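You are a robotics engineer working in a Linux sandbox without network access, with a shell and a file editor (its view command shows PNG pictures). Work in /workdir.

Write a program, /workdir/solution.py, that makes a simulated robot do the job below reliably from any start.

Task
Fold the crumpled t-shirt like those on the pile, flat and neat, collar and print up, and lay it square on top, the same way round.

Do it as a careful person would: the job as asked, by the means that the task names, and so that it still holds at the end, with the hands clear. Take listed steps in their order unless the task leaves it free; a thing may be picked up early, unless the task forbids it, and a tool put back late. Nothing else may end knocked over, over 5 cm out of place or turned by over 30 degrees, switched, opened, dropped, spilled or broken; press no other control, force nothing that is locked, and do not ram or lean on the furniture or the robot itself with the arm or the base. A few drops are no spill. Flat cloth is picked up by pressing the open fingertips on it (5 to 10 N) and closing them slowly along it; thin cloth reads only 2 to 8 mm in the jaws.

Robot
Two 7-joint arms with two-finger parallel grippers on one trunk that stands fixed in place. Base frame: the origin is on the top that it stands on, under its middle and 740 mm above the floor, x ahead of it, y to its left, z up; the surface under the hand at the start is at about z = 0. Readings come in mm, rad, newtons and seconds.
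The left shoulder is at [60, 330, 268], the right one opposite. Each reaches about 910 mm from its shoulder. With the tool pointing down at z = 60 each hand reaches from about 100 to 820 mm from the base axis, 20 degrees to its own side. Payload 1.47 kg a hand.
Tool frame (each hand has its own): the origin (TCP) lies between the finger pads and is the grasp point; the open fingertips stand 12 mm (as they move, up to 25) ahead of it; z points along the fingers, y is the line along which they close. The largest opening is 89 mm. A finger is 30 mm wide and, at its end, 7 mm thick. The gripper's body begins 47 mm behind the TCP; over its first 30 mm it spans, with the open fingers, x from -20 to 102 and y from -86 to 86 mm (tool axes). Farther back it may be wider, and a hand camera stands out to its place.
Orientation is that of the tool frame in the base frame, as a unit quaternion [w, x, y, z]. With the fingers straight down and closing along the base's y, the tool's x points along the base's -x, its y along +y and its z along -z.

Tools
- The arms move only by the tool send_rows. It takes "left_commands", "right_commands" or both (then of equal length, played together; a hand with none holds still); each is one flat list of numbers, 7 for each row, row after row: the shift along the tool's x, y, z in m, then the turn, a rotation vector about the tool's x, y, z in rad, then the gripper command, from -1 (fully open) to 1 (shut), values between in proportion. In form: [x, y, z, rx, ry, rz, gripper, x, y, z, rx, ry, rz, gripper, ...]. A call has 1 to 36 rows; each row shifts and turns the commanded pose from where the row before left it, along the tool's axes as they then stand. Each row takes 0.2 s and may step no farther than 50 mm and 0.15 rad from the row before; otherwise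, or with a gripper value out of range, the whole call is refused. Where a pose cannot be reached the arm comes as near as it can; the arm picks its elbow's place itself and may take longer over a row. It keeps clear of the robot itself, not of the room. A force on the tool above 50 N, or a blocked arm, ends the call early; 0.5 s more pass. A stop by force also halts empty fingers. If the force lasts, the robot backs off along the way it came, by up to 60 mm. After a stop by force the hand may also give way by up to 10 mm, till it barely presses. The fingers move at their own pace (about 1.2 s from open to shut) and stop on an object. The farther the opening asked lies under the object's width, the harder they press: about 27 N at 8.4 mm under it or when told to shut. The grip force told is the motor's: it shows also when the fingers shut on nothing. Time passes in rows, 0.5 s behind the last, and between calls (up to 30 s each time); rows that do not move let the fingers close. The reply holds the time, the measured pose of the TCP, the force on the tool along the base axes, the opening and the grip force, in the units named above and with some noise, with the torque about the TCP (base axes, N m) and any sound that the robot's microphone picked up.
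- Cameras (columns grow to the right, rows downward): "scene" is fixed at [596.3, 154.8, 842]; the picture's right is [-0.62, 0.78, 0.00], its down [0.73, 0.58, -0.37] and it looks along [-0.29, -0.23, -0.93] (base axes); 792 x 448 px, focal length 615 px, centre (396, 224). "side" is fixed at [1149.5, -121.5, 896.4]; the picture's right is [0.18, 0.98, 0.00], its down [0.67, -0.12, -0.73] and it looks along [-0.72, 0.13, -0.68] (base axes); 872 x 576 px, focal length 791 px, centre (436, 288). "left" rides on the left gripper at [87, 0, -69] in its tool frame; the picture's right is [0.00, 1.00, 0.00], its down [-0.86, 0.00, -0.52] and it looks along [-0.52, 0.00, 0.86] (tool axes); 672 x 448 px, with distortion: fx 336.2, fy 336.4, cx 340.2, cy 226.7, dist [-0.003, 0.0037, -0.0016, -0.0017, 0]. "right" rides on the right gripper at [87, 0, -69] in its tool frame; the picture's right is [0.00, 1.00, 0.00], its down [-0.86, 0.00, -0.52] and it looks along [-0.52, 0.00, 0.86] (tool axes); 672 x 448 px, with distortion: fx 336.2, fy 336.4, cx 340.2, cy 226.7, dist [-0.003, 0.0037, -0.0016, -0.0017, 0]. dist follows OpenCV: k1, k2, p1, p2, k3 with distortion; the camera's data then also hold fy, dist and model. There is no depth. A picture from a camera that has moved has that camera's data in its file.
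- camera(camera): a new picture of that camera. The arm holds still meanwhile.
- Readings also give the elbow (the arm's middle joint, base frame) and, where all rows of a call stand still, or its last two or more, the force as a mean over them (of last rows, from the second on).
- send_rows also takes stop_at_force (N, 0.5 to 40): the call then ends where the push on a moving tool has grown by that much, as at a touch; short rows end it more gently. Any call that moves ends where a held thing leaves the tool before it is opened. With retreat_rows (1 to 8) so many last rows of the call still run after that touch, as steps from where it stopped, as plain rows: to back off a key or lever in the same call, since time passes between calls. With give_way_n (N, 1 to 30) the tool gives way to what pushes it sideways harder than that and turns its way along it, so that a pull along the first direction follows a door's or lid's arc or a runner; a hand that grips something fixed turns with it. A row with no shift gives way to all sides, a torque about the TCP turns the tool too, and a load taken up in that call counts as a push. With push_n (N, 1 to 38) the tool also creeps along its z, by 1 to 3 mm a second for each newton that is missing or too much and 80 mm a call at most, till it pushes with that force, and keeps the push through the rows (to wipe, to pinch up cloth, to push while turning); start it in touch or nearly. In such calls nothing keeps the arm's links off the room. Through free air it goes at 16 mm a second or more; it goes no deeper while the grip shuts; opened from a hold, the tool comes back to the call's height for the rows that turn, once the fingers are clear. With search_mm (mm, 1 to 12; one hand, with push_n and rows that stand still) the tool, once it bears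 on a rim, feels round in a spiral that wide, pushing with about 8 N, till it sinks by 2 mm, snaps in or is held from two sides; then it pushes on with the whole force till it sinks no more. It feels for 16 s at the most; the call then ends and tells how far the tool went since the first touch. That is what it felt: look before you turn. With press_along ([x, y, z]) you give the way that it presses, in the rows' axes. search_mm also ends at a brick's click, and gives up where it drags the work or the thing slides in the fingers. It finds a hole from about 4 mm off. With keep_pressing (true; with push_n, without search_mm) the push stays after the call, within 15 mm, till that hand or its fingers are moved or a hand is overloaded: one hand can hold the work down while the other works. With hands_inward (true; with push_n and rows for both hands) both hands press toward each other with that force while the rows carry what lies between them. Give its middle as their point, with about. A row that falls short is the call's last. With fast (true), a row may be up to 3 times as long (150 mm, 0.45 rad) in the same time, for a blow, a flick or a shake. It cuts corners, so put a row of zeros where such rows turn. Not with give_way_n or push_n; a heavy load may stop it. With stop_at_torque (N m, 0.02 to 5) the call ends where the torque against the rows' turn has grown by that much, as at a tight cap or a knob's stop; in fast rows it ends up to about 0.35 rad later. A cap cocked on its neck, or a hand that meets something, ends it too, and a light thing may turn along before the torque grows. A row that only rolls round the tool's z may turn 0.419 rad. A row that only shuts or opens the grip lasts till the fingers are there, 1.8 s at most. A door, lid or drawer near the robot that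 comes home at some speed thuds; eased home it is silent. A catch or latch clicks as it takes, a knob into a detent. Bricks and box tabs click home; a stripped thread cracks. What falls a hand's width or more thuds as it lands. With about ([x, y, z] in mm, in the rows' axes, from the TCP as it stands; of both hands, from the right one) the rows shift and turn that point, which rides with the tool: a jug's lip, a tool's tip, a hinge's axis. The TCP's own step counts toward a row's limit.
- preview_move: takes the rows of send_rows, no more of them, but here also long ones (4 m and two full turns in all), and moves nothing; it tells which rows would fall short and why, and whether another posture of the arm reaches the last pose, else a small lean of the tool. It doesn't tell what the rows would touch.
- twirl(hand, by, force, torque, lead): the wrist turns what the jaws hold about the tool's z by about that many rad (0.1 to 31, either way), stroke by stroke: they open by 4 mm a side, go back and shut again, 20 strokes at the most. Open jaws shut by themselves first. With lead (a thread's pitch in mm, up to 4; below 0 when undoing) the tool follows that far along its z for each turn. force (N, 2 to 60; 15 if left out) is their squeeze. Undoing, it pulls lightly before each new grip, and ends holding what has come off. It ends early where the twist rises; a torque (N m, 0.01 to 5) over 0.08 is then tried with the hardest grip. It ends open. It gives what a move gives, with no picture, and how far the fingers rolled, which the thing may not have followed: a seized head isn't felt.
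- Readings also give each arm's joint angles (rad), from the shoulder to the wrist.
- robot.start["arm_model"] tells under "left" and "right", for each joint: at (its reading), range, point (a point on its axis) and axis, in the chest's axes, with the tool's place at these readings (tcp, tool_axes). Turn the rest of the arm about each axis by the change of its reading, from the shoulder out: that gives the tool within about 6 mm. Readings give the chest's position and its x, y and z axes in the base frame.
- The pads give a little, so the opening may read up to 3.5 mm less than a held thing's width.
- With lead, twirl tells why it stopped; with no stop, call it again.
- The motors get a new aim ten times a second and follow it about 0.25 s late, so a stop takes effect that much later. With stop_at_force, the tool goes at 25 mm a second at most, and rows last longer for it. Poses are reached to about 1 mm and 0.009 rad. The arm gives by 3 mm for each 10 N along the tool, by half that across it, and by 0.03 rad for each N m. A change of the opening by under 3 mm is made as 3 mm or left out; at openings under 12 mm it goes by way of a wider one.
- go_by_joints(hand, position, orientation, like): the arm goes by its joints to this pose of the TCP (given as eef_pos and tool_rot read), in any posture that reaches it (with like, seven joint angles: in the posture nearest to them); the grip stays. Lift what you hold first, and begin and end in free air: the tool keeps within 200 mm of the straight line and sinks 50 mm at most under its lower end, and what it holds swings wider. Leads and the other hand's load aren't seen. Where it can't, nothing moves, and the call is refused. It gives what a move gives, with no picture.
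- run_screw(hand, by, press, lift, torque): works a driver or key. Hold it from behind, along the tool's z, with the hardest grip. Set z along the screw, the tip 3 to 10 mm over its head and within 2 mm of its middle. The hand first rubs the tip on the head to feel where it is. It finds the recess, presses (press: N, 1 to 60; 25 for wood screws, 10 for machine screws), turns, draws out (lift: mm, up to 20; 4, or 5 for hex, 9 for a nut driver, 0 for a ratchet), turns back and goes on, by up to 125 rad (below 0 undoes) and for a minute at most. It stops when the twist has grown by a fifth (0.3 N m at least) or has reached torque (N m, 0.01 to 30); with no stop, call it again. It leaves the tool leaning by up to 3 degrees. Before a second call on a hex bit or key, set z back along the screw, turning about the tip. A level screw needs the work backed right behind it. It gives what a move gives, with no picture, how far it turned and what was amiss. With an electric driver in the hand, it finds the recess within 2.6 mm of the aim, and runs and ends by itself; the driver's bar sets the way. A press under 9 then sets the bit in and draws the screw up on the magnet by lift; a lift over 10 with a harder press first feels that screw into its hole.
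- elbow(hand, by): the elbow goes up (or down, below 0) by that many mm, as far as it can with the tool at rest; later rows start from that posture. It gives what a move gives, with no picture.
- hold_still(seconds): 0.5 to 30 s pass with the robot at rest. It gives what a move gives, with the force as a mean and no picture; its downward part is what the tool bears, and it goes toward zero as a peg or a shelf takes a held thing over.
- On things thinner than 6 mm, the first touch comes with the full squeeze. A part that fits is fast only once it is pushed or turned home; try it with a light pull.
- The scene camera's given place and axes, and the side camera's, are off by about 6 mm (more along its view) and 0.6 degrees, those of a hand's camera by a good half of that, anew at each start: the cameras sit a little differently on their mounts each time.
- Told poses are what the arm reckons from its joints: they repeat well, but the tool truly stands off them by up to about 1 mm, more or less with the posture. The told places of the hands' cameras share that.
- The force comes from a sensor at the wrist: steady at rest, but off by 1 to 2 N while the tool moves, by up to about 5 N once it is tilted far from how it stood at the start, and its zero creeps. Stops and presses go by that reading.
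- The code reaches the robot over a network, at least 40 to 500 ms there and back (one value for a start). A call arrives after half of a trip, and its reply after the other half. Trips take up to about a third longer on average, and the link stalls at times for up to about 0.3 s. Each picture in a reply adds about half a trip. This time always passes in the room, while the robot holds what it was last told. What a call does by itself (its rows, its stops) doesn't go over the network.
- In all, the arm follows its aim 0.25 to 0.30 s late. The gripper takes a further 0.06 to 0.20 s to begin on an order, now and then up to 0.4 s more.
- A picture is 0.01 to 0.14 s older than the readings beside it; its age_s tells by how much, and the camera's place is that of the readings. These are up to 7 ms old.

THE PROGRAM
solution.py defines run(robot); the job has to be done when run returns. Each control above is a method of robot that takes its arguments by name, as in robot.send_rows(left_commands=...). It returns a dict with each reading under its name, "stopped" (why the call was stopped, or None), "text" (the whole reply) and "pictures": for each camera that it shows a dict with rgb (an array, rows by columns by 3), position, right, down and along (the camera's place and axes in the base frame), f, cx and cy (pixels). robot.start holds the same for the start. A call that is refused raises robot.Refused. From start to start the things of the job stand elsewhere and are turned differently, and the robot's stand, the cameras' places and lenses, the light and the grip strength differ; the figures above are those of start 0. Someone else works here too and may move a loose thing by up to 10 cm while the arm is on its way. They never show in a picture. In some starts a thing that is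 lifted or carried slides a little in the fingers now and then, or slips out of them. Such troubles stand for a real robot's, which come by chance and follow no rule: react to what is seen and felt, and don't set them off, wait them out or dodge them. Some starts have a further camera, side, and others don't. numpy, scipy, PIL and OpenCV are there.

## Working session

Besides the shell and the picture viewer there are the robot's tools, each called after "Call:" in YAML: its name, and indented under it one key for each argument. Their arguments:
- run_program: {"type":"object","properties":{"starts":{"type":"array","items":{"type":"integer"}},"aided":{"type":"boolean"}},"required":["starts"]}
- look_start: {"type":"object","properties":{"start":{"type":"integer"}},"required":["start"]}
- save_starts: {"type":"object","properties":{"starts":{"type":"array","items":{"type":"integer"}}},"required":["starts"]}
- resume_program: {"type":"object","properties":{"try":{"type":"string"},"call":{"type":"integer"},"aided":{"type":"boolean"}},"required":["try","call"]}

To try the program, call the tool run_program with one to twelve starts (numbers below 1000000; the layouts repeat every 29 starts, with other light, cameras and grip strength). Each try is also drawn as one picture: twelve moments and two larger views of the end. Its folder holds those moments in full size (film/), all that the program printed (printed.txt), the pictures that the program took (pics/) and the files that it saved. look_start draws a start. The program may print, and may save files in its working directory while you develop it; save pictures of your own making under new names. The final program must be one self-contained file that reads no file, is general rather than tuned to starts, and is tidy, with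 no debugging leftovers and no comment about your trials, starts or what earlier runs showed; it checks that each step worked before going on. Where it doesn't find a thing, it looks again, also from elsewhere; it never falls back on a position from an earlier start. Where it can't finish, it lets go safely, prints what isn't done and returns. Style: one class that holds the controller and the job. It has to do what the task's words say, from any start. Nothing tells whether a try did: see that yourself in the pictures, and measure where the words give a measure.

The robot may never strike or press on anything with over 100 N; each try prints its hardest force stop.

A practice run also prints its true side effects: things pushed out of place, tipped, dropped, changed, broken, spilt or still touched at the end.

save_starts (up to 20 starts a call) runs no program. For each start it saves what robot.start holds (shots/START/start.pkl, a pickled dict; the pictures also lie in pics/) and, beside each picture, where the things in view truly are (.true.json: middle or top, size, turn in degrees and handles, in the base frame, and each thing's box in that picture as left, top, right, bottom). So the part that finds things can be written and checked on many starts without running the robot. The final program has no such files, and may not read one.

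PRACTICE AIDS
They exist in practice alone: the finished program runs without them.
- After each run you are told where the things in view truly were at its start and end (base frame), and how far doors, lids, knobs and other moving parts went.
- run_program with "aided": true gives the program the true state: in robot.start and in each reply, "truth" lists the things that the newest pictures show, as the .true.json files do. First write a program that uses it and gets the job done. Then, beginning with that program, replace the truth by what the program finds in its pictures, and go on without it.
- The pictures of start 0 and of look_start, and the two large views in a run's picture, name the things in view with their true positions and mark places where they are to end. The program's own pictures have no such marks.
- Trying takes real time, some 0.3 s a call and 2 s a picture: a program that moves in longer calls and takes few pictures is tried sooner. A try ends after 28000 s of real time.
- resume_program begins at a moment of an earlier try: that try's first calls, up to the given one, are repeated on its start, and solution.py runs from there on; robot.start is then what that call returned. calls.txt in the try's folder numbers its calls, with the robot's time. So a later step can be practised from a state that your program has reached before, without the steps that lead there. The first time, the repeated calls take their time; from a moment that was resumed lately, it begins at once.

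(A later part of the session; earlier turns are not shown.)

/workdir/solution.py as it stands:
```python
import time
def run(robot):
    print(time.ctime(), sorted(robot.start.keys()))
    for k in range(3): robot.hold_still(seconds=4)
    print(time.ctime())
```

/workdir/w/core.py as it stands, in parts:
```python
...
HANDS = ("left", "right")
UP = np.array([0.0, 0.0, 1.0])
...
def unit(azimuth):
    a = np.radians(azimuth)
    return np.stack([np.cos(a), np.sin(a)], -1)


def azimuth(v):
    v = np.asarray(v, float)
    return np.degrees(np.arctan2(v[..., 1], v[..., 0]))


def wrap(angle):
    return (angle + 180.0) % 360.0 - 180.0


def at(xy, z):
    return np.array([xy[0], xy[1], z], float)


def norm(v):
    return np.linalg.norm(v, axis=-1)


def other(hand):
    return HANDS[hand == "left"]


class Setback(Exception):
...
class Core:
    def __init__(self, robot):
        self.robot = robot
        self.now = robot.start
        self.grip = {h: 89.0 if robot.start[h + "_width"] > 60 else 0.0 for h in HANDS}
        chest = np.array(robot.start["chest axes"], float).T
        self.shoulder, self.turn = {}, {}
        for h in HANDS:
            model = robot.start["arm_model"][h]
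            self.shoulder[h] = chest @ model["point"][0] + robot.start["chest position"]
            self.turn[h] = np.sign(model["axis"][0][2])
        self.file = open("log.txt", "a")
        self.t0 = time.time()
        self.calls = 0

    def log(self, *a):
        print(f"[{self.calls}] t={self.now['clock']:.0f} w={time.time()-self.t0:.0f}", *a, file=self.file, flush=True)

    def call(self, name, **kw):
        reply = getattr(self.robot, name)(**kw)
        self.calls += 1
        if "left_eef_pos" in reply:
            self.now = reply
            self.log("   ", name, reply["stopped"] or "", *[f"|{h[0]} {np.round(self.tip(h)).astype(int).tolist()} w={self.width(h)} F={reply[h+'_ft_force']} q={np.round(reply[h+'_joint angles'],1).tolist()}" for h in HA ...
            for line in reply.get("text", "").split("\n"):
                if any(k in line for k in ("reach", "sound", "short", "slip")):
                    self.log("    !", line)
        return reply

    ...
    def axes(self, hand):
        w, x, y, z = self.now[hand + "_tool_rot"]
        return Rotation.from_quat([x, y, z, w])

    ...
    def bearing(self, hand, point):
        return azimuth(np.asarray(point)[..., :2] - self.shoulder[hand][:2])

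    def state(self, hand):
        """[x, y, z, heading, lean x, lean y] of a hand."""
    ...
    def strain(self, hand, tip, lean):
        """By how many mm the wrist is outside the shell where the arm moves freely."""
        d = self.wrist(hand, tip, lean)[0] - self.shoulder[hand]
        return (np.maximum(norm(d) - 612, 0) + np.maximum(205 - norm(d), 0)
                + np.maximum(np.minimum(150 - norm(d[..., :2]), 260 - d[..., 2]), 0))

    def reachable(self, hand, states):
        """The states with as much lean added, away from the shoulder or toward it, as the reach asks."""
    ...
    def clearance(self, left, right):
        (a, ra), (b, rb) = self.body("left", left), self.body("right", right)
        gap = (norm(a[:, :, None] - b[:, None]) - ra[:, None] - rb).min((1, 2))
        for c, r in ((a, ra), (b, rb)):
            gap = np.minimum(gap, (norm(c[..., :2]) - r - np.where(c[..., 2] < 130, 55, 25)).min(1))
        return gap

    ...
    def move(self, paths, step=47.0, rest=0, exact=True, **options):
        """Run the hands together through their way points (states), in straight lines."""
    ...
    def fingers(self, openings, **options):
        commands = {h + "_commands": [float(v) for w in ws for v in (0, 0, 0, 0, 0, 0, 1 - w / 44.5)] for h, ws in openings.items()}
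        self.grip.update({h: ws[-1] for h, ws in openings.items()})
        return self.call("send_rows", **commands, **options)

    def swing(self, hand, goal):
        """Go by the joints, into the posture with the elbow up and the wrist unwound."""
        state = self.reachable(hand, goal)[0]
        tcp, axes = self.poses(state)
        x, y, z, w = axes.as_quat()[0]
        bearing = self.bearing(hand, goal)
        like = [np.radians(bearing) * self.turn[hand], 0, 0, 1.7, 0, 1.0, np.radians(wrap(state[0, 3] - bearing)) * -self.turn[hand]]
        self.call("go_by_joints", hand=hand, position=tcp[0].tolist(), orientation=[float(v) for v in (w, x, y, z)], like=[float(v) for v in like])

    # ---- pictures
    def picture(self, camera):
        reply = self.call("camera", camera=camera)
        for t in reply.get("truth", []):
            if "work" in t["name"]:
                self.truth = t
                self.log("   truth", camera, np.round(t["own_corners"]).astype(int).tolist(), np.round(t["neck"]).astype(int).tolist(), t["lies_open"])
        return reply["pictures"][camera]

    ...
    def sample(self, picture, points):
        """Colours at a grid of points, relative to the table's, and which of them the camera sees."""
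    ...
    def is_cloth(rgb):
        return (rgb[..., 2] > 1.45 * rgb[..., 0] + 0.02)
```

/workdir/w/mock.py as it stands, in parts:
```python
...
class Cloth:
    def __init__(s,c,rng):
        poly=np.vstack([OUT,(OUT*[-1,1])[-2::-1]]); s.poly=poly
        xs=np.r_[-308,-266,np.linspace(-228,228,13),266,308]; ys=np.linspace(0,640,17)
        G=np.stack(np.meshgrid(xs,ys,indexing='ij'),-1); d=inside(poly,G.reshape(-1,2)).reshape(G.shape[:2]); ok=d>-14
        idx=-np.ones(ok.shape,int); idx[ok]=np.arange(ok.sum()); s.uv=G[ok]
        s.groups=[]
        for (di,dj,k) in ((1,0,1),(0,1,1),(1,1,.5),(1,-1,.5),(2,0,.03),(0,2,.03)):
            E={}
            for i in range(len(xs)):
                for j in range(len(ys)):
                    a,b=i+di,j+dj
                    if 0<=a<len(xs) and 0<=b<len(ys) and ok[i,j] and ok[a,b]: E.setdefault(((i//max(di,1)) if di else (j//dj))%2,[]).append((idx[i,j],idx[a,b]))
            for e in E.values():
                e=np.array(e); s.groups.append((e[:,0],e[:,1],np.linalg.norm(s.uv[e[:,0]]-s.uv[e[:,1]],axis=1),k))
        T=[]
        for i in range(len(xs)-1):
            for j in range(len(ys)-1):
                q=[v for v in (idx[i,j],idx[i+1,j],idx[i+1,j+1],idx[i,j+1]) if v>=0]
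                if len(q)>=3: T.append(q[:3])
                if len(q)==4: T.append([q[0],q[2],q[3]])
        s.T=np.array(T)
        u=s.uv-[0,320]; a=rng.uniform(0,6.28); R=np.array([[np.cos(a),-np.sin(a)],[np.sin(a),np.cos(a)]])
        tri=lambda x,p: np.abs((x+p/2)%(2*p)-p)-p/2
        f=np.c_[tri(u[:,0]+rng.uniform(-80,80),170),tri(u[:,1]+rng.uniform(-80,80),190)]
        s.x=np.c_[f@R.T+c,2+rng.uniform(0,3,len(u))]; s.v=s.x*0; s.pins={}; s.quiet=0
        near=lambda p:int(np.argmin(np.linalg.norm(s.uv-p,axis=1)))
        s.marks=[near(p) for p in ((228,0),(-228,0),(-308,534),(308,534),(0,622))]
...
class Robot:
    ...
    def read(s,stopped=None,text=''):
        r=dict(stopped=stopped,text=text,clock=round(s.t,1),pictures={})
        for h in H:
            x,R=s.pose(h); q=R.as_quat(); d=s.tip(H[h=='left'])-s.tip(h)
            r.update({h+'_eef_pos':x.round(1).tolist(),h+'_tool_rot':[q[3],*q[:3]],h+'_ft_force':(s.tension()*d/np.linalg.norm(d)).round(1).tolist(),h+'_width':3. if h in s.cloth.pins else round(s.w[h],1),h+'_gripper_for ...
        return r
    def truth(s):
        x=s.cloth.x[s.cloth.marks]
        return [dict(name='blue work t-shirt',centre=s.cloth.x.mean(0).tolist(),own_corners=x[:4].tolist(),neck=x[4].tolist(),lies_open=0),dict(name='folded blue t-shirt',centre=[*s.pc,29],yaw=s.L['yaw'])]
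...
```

```bash
cd /workdir/w && cat > exp1.py <<'E'


RES = 3.0
W2, HALF, LONG = 228.0, 143.0, 372.0


class Exp(Core):
    def picture(self, camera):
        reply = self.call("camera", camera=camera)
        self.note(reply, camera)
        return reply["pictures"][camera]

    def note(self, reply, camera=""):
        for t in reply.get("truth", []):
            if "work" in t["name"]:
                self.truth = t
                self.log("   truth", camera, np.round(t["own_corners"]).astype(int).tolist(), np.round(t["neck"]).astype(int).tolist(), t["lies_open"])
            if "folded" in t["name"] and not hasattr(self, "pile"):
                self.pile, self.yaw = np.array(t["centre"][:2]), t["yaw"]

    def side(self, tag):
        self.picture("side")
        self.log("SIDE", tag)

    def view(self, hands, tag, z=4):
        xs, ys = np.arange(900, 0, -RES), np.arange(800, -700, -RES)
        self.grid = np.stack(np.meshgrid(xs, ys, indexing="ij"), -1)
        points = np.dstack([self.grid, np.full(self.grid.shape[:2], z)])
        cloth, top, best = np.zeros(points.shape[:2], bool), np.zeros(points.shape, np.float32), np.full(points.shape[:2], 1e9)
        for h in hands:
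            p = self.picture(h)
            rgb, seen = self.sample(p, points)
            cloth |= seen & self.is_cloth(rgb)
            d = np.where(seen, norm(self.grid - np.asarray(p["position"])[:2]), 1e9)
            top[d < best], best = rgb[d < best], np.minimum(d, best)
        d = self.grid - self.pile
        cloth &= ~((np.abs(d @ unit(self.yaw)) < 175) & (np.abs(d @ unit(self.yaw - 90)) < 215))
        cloth = cv2.morphologyEx(cloth.astype(np.uint8), cv2.MORPH_OPEN, np.ones((3, 3)))
        n, labels, stats, _ = cv2.connectedComponentsWithStats(cloth)
        self.top = np.clip(top[..., ::-1] * 220, 0, 255).astype(np.uint8).copy()
        self.name = f"v{self.calls:03d}_{tag}.png"
        self.mark([])
        if n < 2:
            self.mask = cloth
            return None
        self.mask = (labels == 1 + np.argmax(stats[1:, 4])).astype(np.uint8)
        return self.grid[self.mask > 0]

    def mark(self, points):
        for p in points:
            cv2.circle(self.top, (int((800 - p[1]) / RES), int((900 - p[0]) / RES)), 3, (0, 0, 255), -1)
        cv2.imwrite(self.name, self.top)

    def on(self, p):
        i, j = int(round((900 - p[0]) / RES)), int(round((800 - p[1]) / RES))
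        return 0 <= i < self.mask.shape[0] and 0 <= j < self.mask.shape[1] and self.mask[i, j] > 0

    def edge(self, p, d, far=500):
        """The last cloth point from p along d."""
        hits = [s for s in np.arange(0, far, 2.0) if self.on(p + d * s)]
        if not hits:
            raise Setback("no cloth on the line")
        return p + d * hits[-1]

    def over(self, h, xy, z=435):
        """State from which the camera looks straight down on xy."""
        b = self.bearing(h, xy)
        return np.r_[np.asarray(xy) - unit(b) * 27, z, b, unit(b) * 31]

    def tidy(self, h):
        q = self.now[h + "_joint angles"]
        if abs(q[2]) > 0.6 or abs(q[4]) > 1.3:
            self.swing(h, self.state(h))

    def look(self, tag, centre=None):
        c = self.O - self.b * 70 if centre is None else centre
        self.grip = {h: 89 for h in HANDS}
        self.move({h: [self.over(h, c + self.a * s * 200)] for h, s in zip(HANDS, (1, -1))}, rest=1)
        for h in HANDS:
            self.tidy(h)
        return self.view(HANDS, tag)

    def stance(self, h, xy, closing, later=(), floor=0, lean=None):
        out = []
        for psi in (closing + 90, closing - 90):
            for t in ([-15, -8, 0, 10, 20, 30, 38, 45, 52] if lean is None else [lean]):
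                b = self.bearing(h, xy)
                s = np.r_[xy, floor + 3, b + wrap(psi - b), unit(psi) * t]
                rolls = [abs(s[3] - b)] + [abs(s[3] + turn - self.bearing(h, p)) for p, turn in later]
                out.append((self.strain(h, s[:3], s[4:]) * 3 + abs(t) + max(max(rolls) - 100, 0) * 0.3 + max(max(rolls) - 150, 0) * 10, s))
        return sorted(out, key=lambda c: c[0])[:6]

    def pinch(self, options, opening=42, force=7):
        """options: {hand: [(cost, state)]}"""
        sets = {h: options.get(h, [(0, self.state(h))]) for h in HANDS}
        combos = [(a, b) for a in sets["left"] for b in sets["right"]]
        gap = self.clearance(np.array([a[1] for a, _ in combos]), np.array([b[1] for _, b in combos]))
        k = int(np.argmin([a[0] + b[0] for a, b in combos] + np.maximum(90 - gap, 0) * 0.3 + np.maximum(25 - gap, 0) * 5))
        goal = {h: s[1] for h, s in zip(HANDS, combos[k]) if h in options}
        self.log("PINCH", {h: np.round(s).tolist() for h, s in goal.items()}, "gap", round(gap[k]))
        self.mark([s[:2] for s in goal.values()])
        todo = dict(goal)
        for attempt in range(3):
            w = opening + 14 * attempt
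            self.grip.update({h: w for h in todo})
            lift = lambda s, z: s + np.r_[0, 0, z + 15 * np.sin(np.radians(norm(s[4:]))), 0, 0, 0]
            self.move({h: [lift(s, 70), lift(s, self.clear)] for h, s in todo.items()})
            extra = {}
            if len(todo) == 1:
                h = next(iter(todo))
                extra["press_along"] = self.axes(h).inv().apply(-UP).tolist()
            self.fingers({h: [w] * 5 + list(np.linspace(w, 0, 6)[1:]) + [0] for h in todo}, push_n=force + 1.5 * attempt, **extra)
            todo = {h: s for h, s in todo.items() if self.width(h) < 0.8}
            if not todo:
                return
            self.log("EMPTY PINCH", list(todo))
            self.picture(next(iter(todo)))
        raise Setback("the pinch stays empty")

    def check(self, hands=HANDS):
        for h in hands:
            if self.width(h) < 0.8:
                raise Setback(h + " lost the cloth")

    def release(self, hands, opening=36):
        self.fingers({h: [opening] for h in hands})
        self.move({h: [self.state(h) + np.r_[-self.axes(h).apply(UP)[:2] * 60, 90, 0, 0, 0]] for h in hands})

    def pair(self):
        l, r = self.tip("left"), self.tip("right")
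        return np.r_[(l + r) / 2, 90 + wrap(azimuth(l - r) - 90), norm((l - r)[:2])]

    def carry(self, ways, lean=(0, 0), **options):
        """ways: (xy, z, azimuth, span[, lean]) of the pair of hands."""
        last = self.pair()
        offset = {h: self.state(h)[3] - last[3] for h in HANDS}
        paths = {h: [] for h in HANDS}
        for way in ways:
            goal = np.r_[way[0], way[1], last[3] if way[2] is None else way[2], last[4] if way[3] is None else way[3]]
            n = int(abs(goal[3] - last[3]) // 18) + 1
            for p in np.linspace(last, goal, n + 1)[1:]:
                for h, s in zip(HANDS, (0.5, -0.5)):
                    pref = way[4] if len(way) > 4 else lean
                    paths[h].append(np.r_[p[:2] + unit(p[3]) * p[4] * s, p[2], p[3] + offset[h], pref[h] if isinstance(pref, dict) else pref])
            last = goal
        gap = self.clearance(*[self.reachable(h, paths[h])[0] for h in HANDS])
        if gap.min() < 30:
            self.log("GAP", np.round(gap).tolist())
        return self.move(paths, **options)

    def spread(self, most):
        p = self.pair()
        if not self.carry([(p[:2], p[2], None, most)], step=25, stop_at_force=4.0):
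            self.log("TAUT at", self.pair()[4])
        return self.pair()[4] - 22

    def hang_length(self, h):
        p, top = self.picture(other(h)), self.tip(h)
        across = unit(azimuth(top - np.asarray(p["position"])) + 90)
        zs, ss = np.arange(top[2], -40, -4.0), np.arange(-170, 170, 4.0)
        points = np.dstack([top[0] + ss * across[0] + 0 * zs[:, None], top[1] + ss * across[1] + 0 * zs[:, None], zs[:, None] + 0 * ss])
        rgb, seen = self.sample(p, points)
        cloth = cv2.morphologyEx((seen & self.is_cloth(rgb)).astype(np.uint8), cv2.MORPH_OPEN, np.ones((2, 2)))
        n, labels, stats, _ = cv2.connectedComponentsWithStats(cloth)
        cv2.imwrite(f"h{self.calls:03d}.png", np.clip(rgb[..., ::-1] * 220, 0, 255).astype(np.uint8))
        if n < 2:
            return 380.0
        k = 1 + np.argmax(stats[1:, 4])
        return float(np.clip(4.0 * (stats[k, 1] + stats[k, 3]), 380, 740))

    def take_lowest(self, h, first):
        g, s = other(h), 1 if h == "right" else -1
        C, d = self.O - self.b * 30 + self.a * s * 40, -self.a * s
        here = self.state(h)
        watch = C - d * 380 - self.b * 60
        look = azimuth(C - watch)
        self.grip[g] = 89
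        self.move({h: [np.r_[here[:2], 330, here[3], 0, 0], np.r_[C, 800, self.bearing(h, C), 0, 0]],
                   g: [np.r_[self.state(g)[:2], 480, self.state(g)[3:]], np.r_[watch, 470, look, unit(look) * 62]]}, rest=3)
        self.check([h])
        length = self.hang_length(h)
        self.log("LENGTH", length)
        self.side("hang")
        psi = self.state(h)[3]
        end = C + d * (0.68 * length + 20)
        psi2 = self.bearing(h, end)
        self.move({h: [np.r_[C, min(length + 40, 800), psi, 0, 0], np.r_[C + d * 200, 0.85 * length, psi2, 0, 0], np.r_[end, 0.45 * length, psi2, 0, 0]],
                   g: [self.state(g), self.state(g), self.over(g, C - d * 80 - self.b * 30, 330)]}, rest=1)
        points = self.view([g], "tip")
        along = points @ d
        tip = points[along < along.min() + 7].mean(0)
        near = points[norm(points - tip) < 45]
        inward = near.mean(0) - tip
        inward /= norm(inward)
        self.pinch({g: self.stance(g, tip + inward * 16, azimuth(inward) + 90)})
        self.picture(g)
        return length

    def unfold(self):
        h, c = "right", np.array(self.truth["centre"][:2])
        self.grip[h] = 58
        b = self.bearing(h, c)
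        self.move({h: [np.r_[c, 180, b, 0, 0], np.r_[c, 45, b, 0, 0]], "left": [self.over("left", self.O + self.a * 400 - self.b * 60, 470)]})
        self.fingers({h: [0]})
        self.check([h])
        for k in range(4):
            length = self.take_lowest(h, k == 0)
            if k and length > 640:
                break
            self.fingers({h: [70]})
            h = other(h)
        # diagonal
        O, a, b = self.O, self.a, self.b
        g = other(h)
        self.move({g: [self.state(g) + [0, 0, 200, 0, 0, 0]]})
        self.move({k: [np.r_[O + b * 20 + a * s * 280, 500, 90 * s, 0, 0]] for k, s in zip(HANDS, (1, -1))})
        span = self.spread(730)
        self.side("diagonal")
        corners = np.array(self.truth["own_corners"])
        hem = min(HANDS, key=lambda k: norm(corners[:2] - self.tip(k)).min())
        self.log("HEM in", hem, "span", span)
        sign = self.V["first"]
        self.carry([(O - b * sign * 170, 470, 90, span), (O + b * sign * 30, 330, 90, span), (O + b * sign * 190, 150, 90, span)], lean=-b * sign * 15)
        self.check()
        self.picture("left"), self.picture("right")
        g = other(hem)
        self.release([g], 60)
        self.grip[g] = 89
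        self.move({g: [self.over(g, O - b * sign * 100 + a * (100 if g == "left" else -100), 400)]}, rest=1)
        self.tidy(g)
        points = self.view([g], "diag")
        along = points @ b * sign
        tip = points[along < along.min() + 12].mean(0)
        self.pinch({g: self.stance(g, tip + b * sign * 20, 90)})
        self.side("sleeve")
        self.move({k: [self.state(k) + [0, 0, 150, 0, 0, 0]] for k in HANDS})
        self.move({k: [np.r_[O - b * 0 + a * s * 190, 660, self.bearing(k, O) * 0.5 + 45 * s, 0, 0]] for k, s in zip(HANDS, (1, -1))})
        span = self.spread(630)
        self.check()
        self.side("side hold")
        self.log("SIDE span", span)
        self.drape(-1, span, 580)

    def drape(self, sign, span, depth, flap=False):
        """Lay the hanging shirt by moving toward sign*b, the trailing side seam near the strip's other side."""
        O, e = self.O, self.b * sign
        shift = 165 if flap else 200
        tail = O - e * (shift + depth - 2 * W2)
        free = 175 if sign < 0 else 215
        ways = [(tail - e * 30, depth + 45, 90, span), (tail + e * 160, depth - 90, 90, span)]
        if flap:
            ways += [(O + e * (2 * W2 - shift - 2 * HALF + 2 * HALF - 87 - 45), 120, 90, span), (O + e * (2 * W2 - shift - 87 - 5), 75, 90, span), (O + e * (2 * W2 - shift - 87 - 72), 22, 90, span, (0, 0))]
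        else:
            ways += [(O + e * free, 150, 90, span), (O + e * free, 50, 90, span - 15)]
        self.carry(ways, lean=-e * 12)
        self.release(HANDS, 50)

    def frame(self):
        """Face, trailing hem corner and axes from the truth."""
        c, neck = np.array(self.truth["own_corners"])[:, :2], np.array(self.truth["neck"][:2])
        return c, neck

    def side_frame(self, e):
        """The hem corner on side e, the way to the collar, the way inward, and whether the print is up."""
        c, neck = self.frame()
        k = int(np.argmax(c[:2] @ e))
        d = neck - c[k]
        hand = np.sign(np.cross(at(d, 0), at(-e, 0))[2])
        along = unit(azimuth(d) - hand * np.degrees(np.arcsin(W2 / max(norm(d), 600))))
        return c[k], along, unit(azimuth(along) + hand * 90), (hand > 0) == (k == 0)

    def pinch_pair(self, p, q, closing, **kw):
        if (p - q) @ self.a < 0:
            p, q = q, p
        self.pinch({"left": self.stance("left", p, closing), "right": self.stance("right", q, closing)}, **kw)
        self.picture("left"), self.picture("right")

    def line_points(self, corner, along, inward, offset):
        start = corner + inward * offset + along * 300
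        top, bottom = self.edge(start, along), self.edge(start, -along)
        return top - along * 17, bottom + along * 15

    def job(self):
        O, a, b, V = self.O, self.a, self.b, self.V
        self.clear = 16
        self.unfold()
        self.look("drape1"); self.side("drape1")
        corner, along, inward, up = self.side_frame(b)
        self.log("FRAME", corner, along, inward, up)
        top, _ = self.line_points(corner, along, inward, 20)
        self.pinch_pair(top, corner + along * 16 + inward * 20, azimuth(inward), opening=V["w"])
        p = self.pair()
        want = V["way"] != "D"
        sign = 1 if up == want else -1
        self.carry([(p[:2] - b * 130, 250, None, p[4] - 6), (O, 600, 90, None)], rest=2)
        self.check()
        self.side("side hold 2")
        self.drape(sign, self.pair()[4], 505, flap=not want)
        self.look("drape2"); self.side("drape2")
        e = -b * sign
        corner, along, inward, up = self.side_frame(e)
        self.log("FRAME", corner, along, inward, up)
        if want:
            self.tucks(corner, along, inward, e)
        else:
            self.flaps(corner, along, inward, e)
        self.look("end", self.pile - a * 150 - b * 60); self.side("end")

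    def tucks(self, corner, along, inward, e):
        O, a, b, V = self.O, self.a, self.b, self.V
        tip = V["w"] / 2
        self.pinch_pair(*self.line_points(corner, along, inward, W2 - HALF), azimuth(inward), opening=V["w"])
        p = self.pair()
        span = p[4] - 3
        back = -e * V["lean"]
        ways = [(p[:2] - e * 150, 220, None, span), (O - e * 60, 500, 90, span)]
        self.carry(ways, rest=2)
        self.check()
        self.side("line hold")
        if V["way"] == "S":
            z = 2 * HALF - tip + 5
            self.carry([(O + e * 70, 465, 90, span), (O - e * (HALF + 55), z + 25, 90, span)])
            self.side("S first leg")
            self.carry([(O - e * (HALF + 10), z, 90, span), (O - e * 80, 165, 90, span, back), (O + e * (HALF - tip), 14, 90, span, back)])
            self.side("S laid")
            self.release(HANDS)
        else:
            self.carry([(O - e * 300, 450, 90, span), (O - e * 200, 330, 90, span), (O - e * 90, 170, 90, span, back), (O + e * (HALF - tip + 25), 14, 90, span, back)])
            self.side("laid 1")
            self.release(HANDS)
            self.look("tuck1")
            edges = [self.edge(O + a * s, e, 260) for s in (-170, 170)]
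            along = edges[1] - edges[0]
            along /= norm(along)
            n = unit(azimuth(along) + 90) * np.sign(unit(azimuth(along) + 90) @ e)
            mid = (edges[0] + edges[1]) / 2 - n * (2 * HALF)
            self.pinch_pair(self.edge(mid, along) - along * 16, self.edge(mid, -along) + along * 16, azimuth(n), opening=V["w"])
            p = self.pair()
            self.carry([(p[:2] + n * 150, 180, None, p[4] - 3), (p[:2] + n * 230, 165, None, None, -back)])
            self.side("tuck 2 up")
            self.carry([(p[:2] + n * tip, 14, None, None, -back)])
            self.side("laid 2")
            self.release(HANDS)
        points = self.look("strip"); self.side("strip")
        centre, along, length = self.strip(points)
        collar = centre + along * length / 2
        self.transfer(collar - along * LONG, along, "cross")

    def strip(self, points):
        centre, size, angle = cv2.minAreaRect(points.astype(np.float32))
        along = unit(angle if size[0] > size[1] else angle + 90)
        along = along * np.sign((np.array(self.truth["neck"][:2]) - centre) @ along)
        self.log("STRIP", np.round(centre), np.round(size), azimuth(along))
        return np.array(centre), along, max(size)

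    def transfer(self, mid, along, tag):
        """Pinch both edges at mid (along: toward the collar) and lay the hanging shirt on the pile."""
        V = self.V
        u, v = unit(self.yaw), unit(self.yaw - 90)
        left = unit(azimuth(along) - 90)
        ends = {"left": self.edge(mid, left, 200) - left * V["in"], "right": self.edge(mid, -left, 200) + left * V["in"]}
        turn = self.yaw - (90 + wrap(azimuth(left) - 90))
        goal = {"left": self.pile + v * 170 + u * 125, "right": self.pile + v * 170 - u * 125}
        closing = azimuth(along) + (90 if V["edge"] else 0)
        self.pinch({h: self.stance(h, ends[h], closing, [(goal[h], turn)]) for h in HANDS}, opening=V["w"], force=V["f"])
        self.picture("left"), self.picture("right")
        p = self.pair()
        span, tip = p[4] - 2, 12 if V["edge"] else V["w"] / 2
        hang = LONG - tip + 40
        self.carry([(p[:2] + along * 40, 200, None, span), (p[:2] + along * 120, hang + 35, None, span)], rest=2)
        self.check()
        self.side("cross hold")
        start = self.pile - v * (LONG / 2 + V["drag"])
        self.carry([((p[:2] + start) / 2 + self.b * 60, hang + 35, self.yaw, span), (start - v * 10, hang + 25, self.yaw, span)], rest=2)
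        self.side("over pile")
        end = self.pile + v * (LONG / 2 - tip)
        self.carry([(start + v * 30, hang - 10, self.yaw, span), ((start + end) / 2 + v * 10, hang / 2 + 25, self.yaw, span)])
        self.side("half laid")
        self.carry([(end, 40 + 26, self.yaw, span)], exact=False)
        self.side("laid on pile")
        self.release(HANDS, 30)

    def flaps(self, corner, along, inward, e):
        O, V = self.O, self.V
        top, _ = self.line_points(corner, along, inward, 18)
        self.pinch_pair(top, corner + along * 15 + inward * 18, azimuth(inward), opening=V["w"])
        p = self.pair()
        far = self.edge(corner + along * 300 + inward * 60, inward, 420)
        width = (far - corner) @ inward
        line = (width - 2 * HALF) - 18
        self.log("WIDTH", width)
        self.carry([(p[:2] + inward * line * 0.5, line * 0.8, None, p[4] - 3), (p[:2] + inward * line * 1.3, line * 0.9, None, None), (p[:2] + inward * (2 * line - 15), 20, None, None)])
        self.side("flap 2")
        self.release(HANDS)
        points = self.look("strip"); self.side("strip")
        centre, along, length = self.strip(points)
        left = unit(azimuth(along) + 90)
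        ends = [self.edge(centre + left * s * 122, along) - along * 20 for s in (1, -1)]
        self.pinch({h: self.stance(h, q, azimuth(along)) for h, q in zip(HANDS, ends)}, opening=V["w"], force=V["f"])
        self.picture("left"), self.picture("right")
        p = self.pair()
        line = centre + along * (length / 2 - LONG)
        r = (p[:2] - line) @ along - 15
        self.carry([(line + along * r * 0.65, r * 0.6, None, p[4] - 2), (line + along * r * 0.1, r * 0.93, None, None)])
        self.side("cross fold up")
        self.carry([(line - along * r * 0.45, r * 0.62, None, None), (line - along * r, 24, None, None)])
        self.release(HANDS)
        self.look("package", line - along * 100 - self.b * 60); self.side("package")
        self.transfer(self.edge(line - along * 150, along, 260) - along * 20, -along, "package")


def run(robot):
    key = round(robot.start["pictures"]["scene"]["position"][0])
    base = dict(way="T", w=42, lean=15, first=-1, f=7, edge=False, drag=40)
    base["in"] = 18
    table = {596: dict(way="S"), 558: dict(way="T"), 655: dict(way="D"), 218: dict(way="S", w=56, lean=28, first=1), 549: dict(way="T", w=30, f=10, lean=28),
             557: dict(way="T", w=56, edge=True, first=1), 590: dict(way="D", w=56, f=10), 572: dict(way="S", w=30, lean=0, edge=True),
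             663: dict(way="T", w=56, f=10, lean=0, drag=80), 556: dict(way="D", edge=True, first=1), 623: dict(way="T", edge=True, f=10, drag=15), 515: dict(way="S", w=70, f=5, drag=15)}
    x = Exp(robot)
    x.V = dict(base, **table.get(key, {}))
    x.log("variant", x.V)
    x.note(robot.start)
    x.move({h: [np.r_[350, 330 * s, 400, x.state(h)[3], 0, 0]] for h, s in zip(HANDS, (1, -1))})
    for h, s in zip(HANDS, (1, -1)):
        x.swing(h, x.over(h, [400, 230 * s], 520))
    x.picture("left"), x.picture("right")
    x.a, x.b = unit(90), unit(0)
    reach = 143 * abs(np.sin(np.radians(x.yaw))) + 186 * abs(np.cos(np.radians(x.yaw)))
    x.O = np.array([455.0 if x.pile[1] > 470 else 475.0, min(x.pile[1] - reach - 35 - 320, -50)])
    try:
        x.job()
        print("done", x.V)
    except Exception as error:
        import traceback
        x.log(traceback.format_exc())
        x.side("failure")
        print("failed:", error, x.V)
E
cat core.py exp1.py > ../solution.py; time python3 mock.py ../solution.py 0; cut -c1-200 mock/0/log.txt | grep -v truth | tail -40
```

```text
failed: right lost the cloth {'way': 'S', 'w': 42, 'lean': 15, 'first': -1, 'f': 7, 'edge': False, 'drag': 40, 'in': 18}
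== 0 t=21 u -495..-243 v -84..168 short []
[0] t=0 w=0 variant {'way': 'S', 'w': 42, 'lean': 15, 'first': -1, 'f': 7, 'edge': False, 'drag': 40, 'in': 18}
[1] t=5 w=0     send_rows  |l [352, 249, 366] w=89.0 F=[0.0, -0.0, -0.0] q=[0.3, -0.6, -0.0, 2.1, -0.0, 1.6, 0.3] |r [361, -228, 363] w=89.0 F=[-0.0, 0.0, 0.0] q=[0.4, -0.5, -0.0, 2.1, -0.0, 1.6, 0.4]
[2] t=10 w=0     send_rows  |l [350, 330, 400] w=89.0 F=[-0.0, -0.0, -0.0] q=[-0.6, -0.6, 0.3, 2.0, 0.2, 1.7, 2.9] |r [350, -330, 400] w=89.0 F=[0.0, 0.0, 0.0] q=[-0.5, -0.6, 0.3, 2.0, 0.2, 1.7, 2.9]
[3] t=13 w=0     go_by_joints  |l [374, 238, 520] w=89.0 F=[-0.0, -0.0, -0.0] q=[0.3, -0.8, 0.0, 2.0, 0.0, 1.4, -0.0] |r [350, -330, 400] w=89.0 F=[0.0, 0.0, 0.0] q=[-0.5, -0.6, 0.3, 2.0, 0.2, 1.7, 2.
[4] t=16 w=0     go_by_joints  |l [374, 238, 520] w=89.0 F=[0.0, -0.0, -0.0] q=[0.3, -0.8, 0.0, 2.0, 0.0, 1.4, -0.0] |r [374, -238, 520] w=89.0 F=[-0.0, 0.0, 0.0] q=[0.3, -0.8, 0.0, 2.0, -0.0, 1.4, 0.
[7] t=20 w=0     send_rows  |l [388, 317, 470] w=89.0 F=[0.0, -0.0, -0.0] q=[0.2, -0.9, -0.1, 2.2, -0.1, 1.3, 0.1] |r [545, 53, 45] w=58.0 F=[-0.0, 0.0, 0.0] q=[0.5, 0.7, 0.3, 1.6, -0.2, 0.9, 0.1]
[8] t=20 w=0     send_rows  |l [388, 317, 470] w=89.0 F=[0.0, -0.0, -0.0] q=[0.2, -0.9, -0.1, 2.2, -0.1, 1.3, 0.1] |r [545, 53, 45] w=0.0 F=[-0.0, 0.0, 0.0] q=[0.5, 0.7, 0.3, 1.6, -0.2, 0.9, 0.1]
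[8] t=20 w=0 Traceback (most recent call last):
  File "../solution.py", line 684, in run
    x.job()
    ~~~~~^^
  File "../solution.py", line 539, in job
    self.unfold()
    ~~~~~~~~~~~^^
  File "../solution.py", line 458, in unfold
    self.check([h])
    ~~~~~~~~~~^^^^^
  File "../solution.py", line 376, in check
    raise Setback(h + " lost the cloth")
solution.Setback: right lost the cloth

[9] t=20 w=0 SIDE failure
real	0m1.431s
user	0m1.262s
sys	0m0.195s
```

```bash
cd /workdir/w && python3 - <<'E'
s=open('mock.py').read()
s=s.replace("2+rng.uniform(0,3,len(u))]; s.v=s.x*0; s.pins={}; s.quiet=0","2+rng.uniform(0.3,1,len(u))*np.maximum(0,100-0.8*np.linalg.norm(f,axis=1))]; s.v=s.x*0; s.pins={}; s.quiet=99")
open('mock.py','w').write(s)
s=open('exp1.py').read()
s=s.replace("""    x.move({h: [np.r_[350, 330 * s, 400, x.state(h)[3], 0, 0]] for h, s in zip(HANDS, (1, -1))})\n""","")
open('exp1.py','w').write(s)
E
cat core.py exp1.py > ../solution.py; time python3 mock.py ../solution.py 0 558x 2>&1 | head -5; cut -c1-220 mock/0/log.txt | grep -v truth | sed 's/F=\[[^]]*\]//g'| tail -70
```

```text
done {'way': 'S', 'w': 42, 'lean': 15, 'first': -1, 'f': 7, 'edge': False, 'drag': 40, 'in': 18}
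== 0 t=160 u -124..154 v -241..165 short []
Traceback (most recent call last):
  File "/workdir/w/mock.py", line 154, in <module>
    r=Robot(int(n)); g={'__name__':'solution'}; exec(compile(src,sys.argv[1],'exec'),g); g['run'](r)
[24] t=45 w=3     send_rows  |l [445, 399, 333] w=3.0  q=[0.9, -0.5, -0.8, 2.0, -0.3, 1.5, 0.3] |r [437, -101, 203] w=3.0  q=[-0.5, -0.2, 1.0, 2.1, 0.2, 1.1, -1.4]
[25] t=50 w=3     send_rows  |l [495, 196, 500] w=3.0  q=[0.9, 0.1, -0.7, 1.1, 0.1, 1.9, 1.8] |r [495, -364, 500] w=3.0  q=[-1.1, 0.1, 1.2, 1.1, -0.1, 2.0, 1.6]
[26] t=52 w=3     send_rows  |l [495, 281, 500] w=3.0  q=[0.8, 0.1, -0.7, 1.1, 0.1, 2.0, 1.6] |r [494, -449, 500] w=3.0  q=[-1.3, 0.2, 1.2, 1.1, -0.2, 1.9, 1.4]
[27] t=52 w=3 SIDE diagonal
[27] t=52 w=3 HEM in right span 708.0579789912908
[28] t=55 w=4     send_rows  |l [285, 270, 150] w=3.0  q=[0.8, -0.9, -0.4, 2.9, -0.4, 1.2, 2.3] |r [285, -438, 150] w=3.0  q=[-1.2, -1.0, 0.6, 2.9, 0.7, 1.2, 0.5]
[31] t=56 w=4     send_rows  |l [285, 270, 150] w=60.0  q=[0.8, -0.9, -0.4, 2.9, -0.4, 1.2, 2.3] |r [285, -438, 150] w=3.0  q=[-1.2, -1.0, 0.6, 2.9, 0.7, 1.2, 0.5]
[32] t=57 w=4     send_rows  |l [282, 266, 240] w=60.0  q=[0.8, -1.0, -0.3, 2.6, -0.3, 1.5, 2.2] |r [285, -438, 150] w=3.0  q=[-1.2, -1.0, 0.6, 2.9, 0.7, 1.2, 0.5]
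[33] t=61 w=4     send_rows  |l [552, 30, 400] w=89.0  q=[1.8, -0.3, -1.1, 1.8, -0.3, 0.9, 0.2] |r [285, -438, 150] w=3.0  q=[-1.2, -1.0, 0.6, 2.9, 0.7, 1.2, 0.5]
[34] t=64 w=4     go_by_joints  |l [552, 30, 400] w=89.0  q=[0.5, -0.1, 0.0, 1.8, -0.0, 0.9, 0.0] |r [285, -438, 150] w=3.0  q=[-1.2, -1.0, 0.6, 2.9, 0.7, 1.2, 0.5]
[35] t=64 w=4 PINCH {'left': [576.0, -10.0, 3.0, 0.0, 0.0, 0.0]} gap 144
[36] t=67 w=4     send_rows  |l [576, -10, 19] w=42.0  q=[0.6, 0.7, -0.0, 1.6, 0.0, 0.9, 0.6] |r [285, -438, 150] w=3.0  q=[-1.2, -1.0, 0.6, 2.9, 0.7, 1.2, 0.5]
[37] t=69 w=4     send_rows  |l [576, -10, 3] w=3.0  q=[0.6, 0.7, -0.0, 1.6, 0.0, 0.8, 0.6] |r [285, -438, 150] w=3.0  q=[-1.2, -1.0, 0.6, 2.9, 0.7, 1.2, 0.5]
[38] t=69 w=5 SIDE sleeve
[39] t=71 w=5     send_rows  |l [576, -10, 153] w=3.0  q=[0.6, 0.5, -0.0, 1.4, 0.0, 1.2, 0.6] |r [285, -438, 300] w=3.0  q=[-1.3, -1.0, 0.4, 2.5, 0.5, 1.6, 0.6]
[40] t=74 w=5     send_rows  |l [475, 106, 660] w=3.0  q=[0.6, -0.1, -0.1, 1.1, -0.0, 1.5, 0.9] |r [475, -274, 660] w=3.0  q=[-1.1, -0.4, 0.7, 1.1, 0.5, 1.8, 0.4]
[41] t=75 w=5     send_rows force |l [475, 231, 660] w=3.0  q=[0.5, -0.2, -0.2, 1.1, -0.1, 1.7, 0.7] |r [475, -399, 660] w=3.0  q=[-1.2, -0.3, 0.6, 1.1, 0.4, 1.7, 0.2]
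[41] t=75 w=5 TAUT at 629.9890242951171
[42] t=75 w=5 SIDE side hold
[42] t=75 w=5 SIDE span 607.9890242951171
[43] t=82 w=5     send_rows  |l [300, 212, 50] w=3.0  q=[0.6, -0.4, -0.1, 2.9, -0.2, 0.6, 1.1] |r [300, -381, 50] w=3.0  q=[-1.1, -0.6, 1.0, 2.9, 0.7, 0.9, -0.2]
[44] t=83 w=5     send_rows  |l [300, 212, 50] w=50.0  q=[0.6, -0.4, -0.1, 2.9, -0.2, 0.6, 1.1] |r [300, -381, 50] w=50.0  q=[-1.1, -0.6, 1.0, 2.9, 0.7, 0.9, -0.2]
[45] t=84 w=5     send_rows  |l [299, 207, 140] w=50.0  q=[0.6, -0.6, -0.1, 2.8, -0.2, 1.0, 1.0] |r [306, -385, 140] w=50.0  q=[-1.1, -0.8, 0.7, 2.7, 0.5, 1.3, -0.2]
[46] t=86 w=5     send_rows  |l [382, 130, 435] w=89.0  q=[0.9, -0.8, -0.2, 2.2, -0.3, 1.2, 0.2] |r [378, -288, 435] w=89.0  q=[-0.8, -1.1, 0.3, 2.3, 0.6, 1.5, -0.6]
[49] t=86 w=6 SIDE drape1
[49] t=86 w=6 FRAME [ 656.44500312 -390.3300662 ] [0.00796297 0.9999683 ] [-0.9999683   0.00796297] False
[49] t=86 w=6 PINCH {'left': [641.0, 189.0, 3.0, -90.0, -0.0, -0.0], 'right': [637.0, -374.0, 3.0, -90.0, -0.0, -0.0]} gap 214
[50] t=90 w=6     send_rows  |l [641, 189, 19] w=42.0  q=[0.8, 0.8, -0.7, 1.6, 0.6, 0.9, -1.7] |r [637, -374, 19] w=42.0  q=[-2.4, -1.0, 2.1, 1.7, 0.9, 1.1, 0.9]
[51] t=93 w=6     send_rows  |l [641, 189, 3] w=3.0  q=[0.8, 0.8, -0.6, 1.6, 0.6, 0.9, -1.7] |r [636, -374, 3] w=3.0  q=[-2.4, -1.0, 2.1, 1.7, 1.0, 1.0, 0.9]
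[54] t=97 w=6     send_rows  |l [475, 194, 600] w=3.0  q=[1.4, -0.2, -0.8, 1.1, -0.2, 1.8, -1.1] |r [475, -363, 600] w=3.0  q=[-1.5, -0.3, 0.9, 1.1, 0.5, 1.9, 1.2]
[55] t=97 w=6 SIDE side hold 2
[56] t=103 w=7     send_rows  |l [300, 187, 50] w=3.0  q=[1.4, -0.5, -0.9, 2.9, -0.8, 0.8, -0.4] |r [300, -356, 50] w=3.0  q=[-1.0, -0.7, 1.0, 2.9, 0.7, 1.0, 0.9]
[57] t=104 w=7     send_rows  |l [300, 187, 50] w=50.0  q=[1.4, -0.5, -0.9, 2.9, -0.8, 0.8, -0.4] |r [300, -356, 50] w=50.0  q=[-1.0, -0.7, 1.0, 2.9, 0.7, 1.0, 0.9]
[58] t=105 w=7     send_rows  |l [295, 182, 140] w=50.0  q=[1.4, -0.8, -0.7, 2.8, -0.6, 1.2, -0.4] |r [307, -358, 140] w=50.0  q=[-1.0, -0.9, 0.8, 2.7, 0.6, 1.3, 0.9]
[59] t=108 w=7     send_rows  |l [382, 130, 435] w=89.0  q=[1.2, -0.8, -0.3, 2.2, -0.4, 1.2, 0.4] |r [378, -288, 435] w=89.0  q=[-0.4, -1.0, 0.2, 2.3, 0.4, 1.3, -0.4]
[62] t=108 w=7 SIDE drape2
[62] t=108 w=7 FRAME [ 674.17102594 -373.04518598] [-0.00789396  0.99996884] [-0.99996884 -0.00789396] True
[62] t=108 w=7 PINCH {'left': [584.0, 223.0, 3.0, -90.0, 0.0, -0.0], 'right': [589.0, -359.0, 3.0, -90.0, 0.0, -0.0]} gap 214
[63] t=112 w=7     send_rows  |l [584, 223, 19] w=42.0  q=[2.5, -0.7, -2.2, 1.9, -0.7, 0.9, -0.9] |r [589, -359, 19] w=42.0  q=[-0.8, 0.6, 0.8, 2.0, -0.6, 0.8, 1.9]
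[64] t=115 w=7     send_rows  |l [584, 223, 3] w=3.0  q=[2.6, -0.7, -2.3, 1.9, -0.8, 0.8, -0.9] |r [589, -358, 3] w=3.0  q=[-0.8, 0.7, 0.8, 2.0, -0.7, 0.8, 1.9]
[67] t=119 w=8     send_rows  |l [415, 205, 500] w=3.0  q=[1.4, -0.2, -0.9, 1.3, -0.2, 2.0, -1.1] |r [415, -374, 500] w=3.0  q=[-1.2, -0.3, 0.8, 1.4, 0.2, 2.0, 1.2]
[68] t=119 w=8 SIDE line hold
[69] t=121 w=8     send_rows  |l [277, 205, 295] w=3.0  q=[1.3, -1.0, -0.5, 2.4, -0.4, 1.6, -0.6] |r [277, -374, 295] w=3.0  q=[-1.1, -1.1, 0.5, 2.4, 0.4, 1.7, 0.8]
[70] t=121 w=8 SIDE S first leg
[71] t=124 w=8     send_rows  |l [597, 205, 14] w=3.0  q=[2.7, -0.9, -2.3, 1.5, -0.6, 1.3, -1.0] |r [597, -374, 14] w=3.0  q=[-2.6, -0.9, 2.3, 1.6, 0.7, 1.3, 1.1]
[72] t=124 w=8 SIDE S laid
[73] t=125 w=8     send_rows  |l [597, 205, 14] w=36.0  q=[2.7, -0.9, -2.3, 1.5, -0.6, 1.3, -1.0] |r [597, -374, 14] w=36.0  q=[-2.6, -0.9, 2.3, 1.6, 0.7, 1.3, 1.1]
[74] t=126 w=8     send_rows  |l [612, 205, 104] w=36.0  q=[2.8, -0.8, -2.3, 1.4, -0.5, 1.5, -1.1] |r [612, -374, 104] w=36.0  q=[-2.6, -0.8, 2.2, 1.4, 0.6, 1.5, 1.1]
[75] t=130 w=8     send_rows  |l [382, 130, 435] w=89.0  q=[2.5, 1.0, -2.6, 2.2, 0.8, 1.5, -0.7] |r [378, -288, 435] w=89.0  q=[-2.1, 1.1, 2.8, 2.3, -0.7, 1.5, 0.6]
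[76] t=133 w=8     go_by_joints  |l [382, 130, 435] w=89.0  q=[0.6, -0.7, 0.0, 2.2, 0.0, 1.1, 0.0] |r [378, -288, 435] w=89.0  q=[-2.1, 1.1, 2.8, 2.3, -0.7, 1.5, 0.6]
[77] t=136 w=8     go_by_joints  |l [382, 130, 435] w=89.0  q=[0.6, -0.7, 0.0, 2.2, 0.0, 1.1, 0.0] |r [378, -288, 435] w=89.0  q=[0.1, -0.9, 0.0, 2.3, -0.0, 1.2, 0.0]
[80] t=136 w=9 SIDE strip
[80] t=136 w=9 STRIP [458. -73.] [638. 252.] 89.0504379272461
[80] t=136 w=9 PINCH {'left': [493.0, -127.0, 3.0, -1.0, -8.0, 0.0], 'right': [353.0, -125.0, 3.0, -1.0, 20.0, -0.0]} gap 33
[81] t=139 w=9     send_rows  |l [493, -126, 21] w=42.0  q=[0.6, 0.8, 0.2, 1.3, -0.0, 1.1, 0.8] |r [353, -125, 24] w=42.0  q=[-0.5, -0.2, 1.3, 2.9, -0.2, 0.1, 1.0]
[82] t=142 w=9     send_rows  |l [492, -126, 3] w=3.0  q=[0.7, 0.9, 0.2, 1.3, -0.1, 1.0, 0.8] |r [353, -125, 3] w=3.0  q=[-1.0, -0.3, 1.7, 2.9, -0.3, -0.0, 1.1]
[84] t=142 w=9 GAP [-22.0, -30.0]
[85] t=145 w=9     send_rows  |l [493, -6, 426] w=3.0  q=[0.5, 0.3, 0.2, 1.1, -0.0, 1.7, 0.7] |r [356, -5, 426] w=3.0  q=[0.1, -0.1, 0.7, 1.4, 0.0, 1.7, 0.8]
[86] t=145 w=9 SIDE cross hold
[86] t=145 w=9 GAP [-23.0, -22.0, -22.0, -22.0, -22.0, -17.0, 37.0]
[87] t=151 w=10     send_rows  |l [256, 480, 416] w=3.0  q=[0.2, -0.8, -0.4, 2.0, -0.3, 1.9, 1.4] |r [261, 343, 416] w=3.0  q=[0.7, 0.5, 0.9, 1.1, -0.5, 1.2, -0.1]
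[88] t=151 w=10 SIDE over pile
[89] t=153 w=10     send_rows  |l [471, 488, 221] w=3.0  q=[0.4, -0.1, -0.8, 2.1, -0.1, 1.1, 1.3] |r [476, 351, 221] w=3.0  q=[0.6, 0.9, 0.7, 1.1, -0.7, 0.8, -0.3]
[90] t=153 w=10 SIDE half laid
[91] t=155 w=10     send_rows  |l [657, 494, 66] w=3.0  q=[0.2, 0.7, -0.6, 1.5, 0.5, 1.0, 1.1] |r [658, 353, 67] w=3.0  q=[0.8, 1.6, 0.0, 0.4, -0.0, 0.1, -0.7]
[92] t=155 w=10 SIDE laid on pile
[93] t=156 w=10     send_rows  |l [657, 494, 66] w=30.0  q=[0.2, 0.7, -0.6, 1.5, 0.5, 1.0, 1.1] |r [658, 353, 67] w=30.0  q=[0.8, 1.6, 0.0, 0.4, -0.0, 0.1, -0.7]
[94] t=157 w=10     send_rows  |l [656, 494, 156] w=30.0  q=[0.2, 0.6, -0.7, 1.4, 0.4, 1.2, 1.1] |r [624, 314, 157] w=30.0  q=[0.8, 1.0, -0.0, 1.3, -0.2, -0.2, -0.6]
[95] t=160 w=10     send_rows  |l [409, 461, 435] w=89.0  q=[0.5, -0.9, -0.4, 2.2, -0.6, 1.3, 0.5] |r [416, 50, 435] w=89.0  q=[0.8, -0.3, -0.0, 1.9, -0.0, 1.0, 0.0]
[98] t=160 w=10 SIDE end
real	0m11.297s
user	0m10.910s
sys	0m0.609s
```

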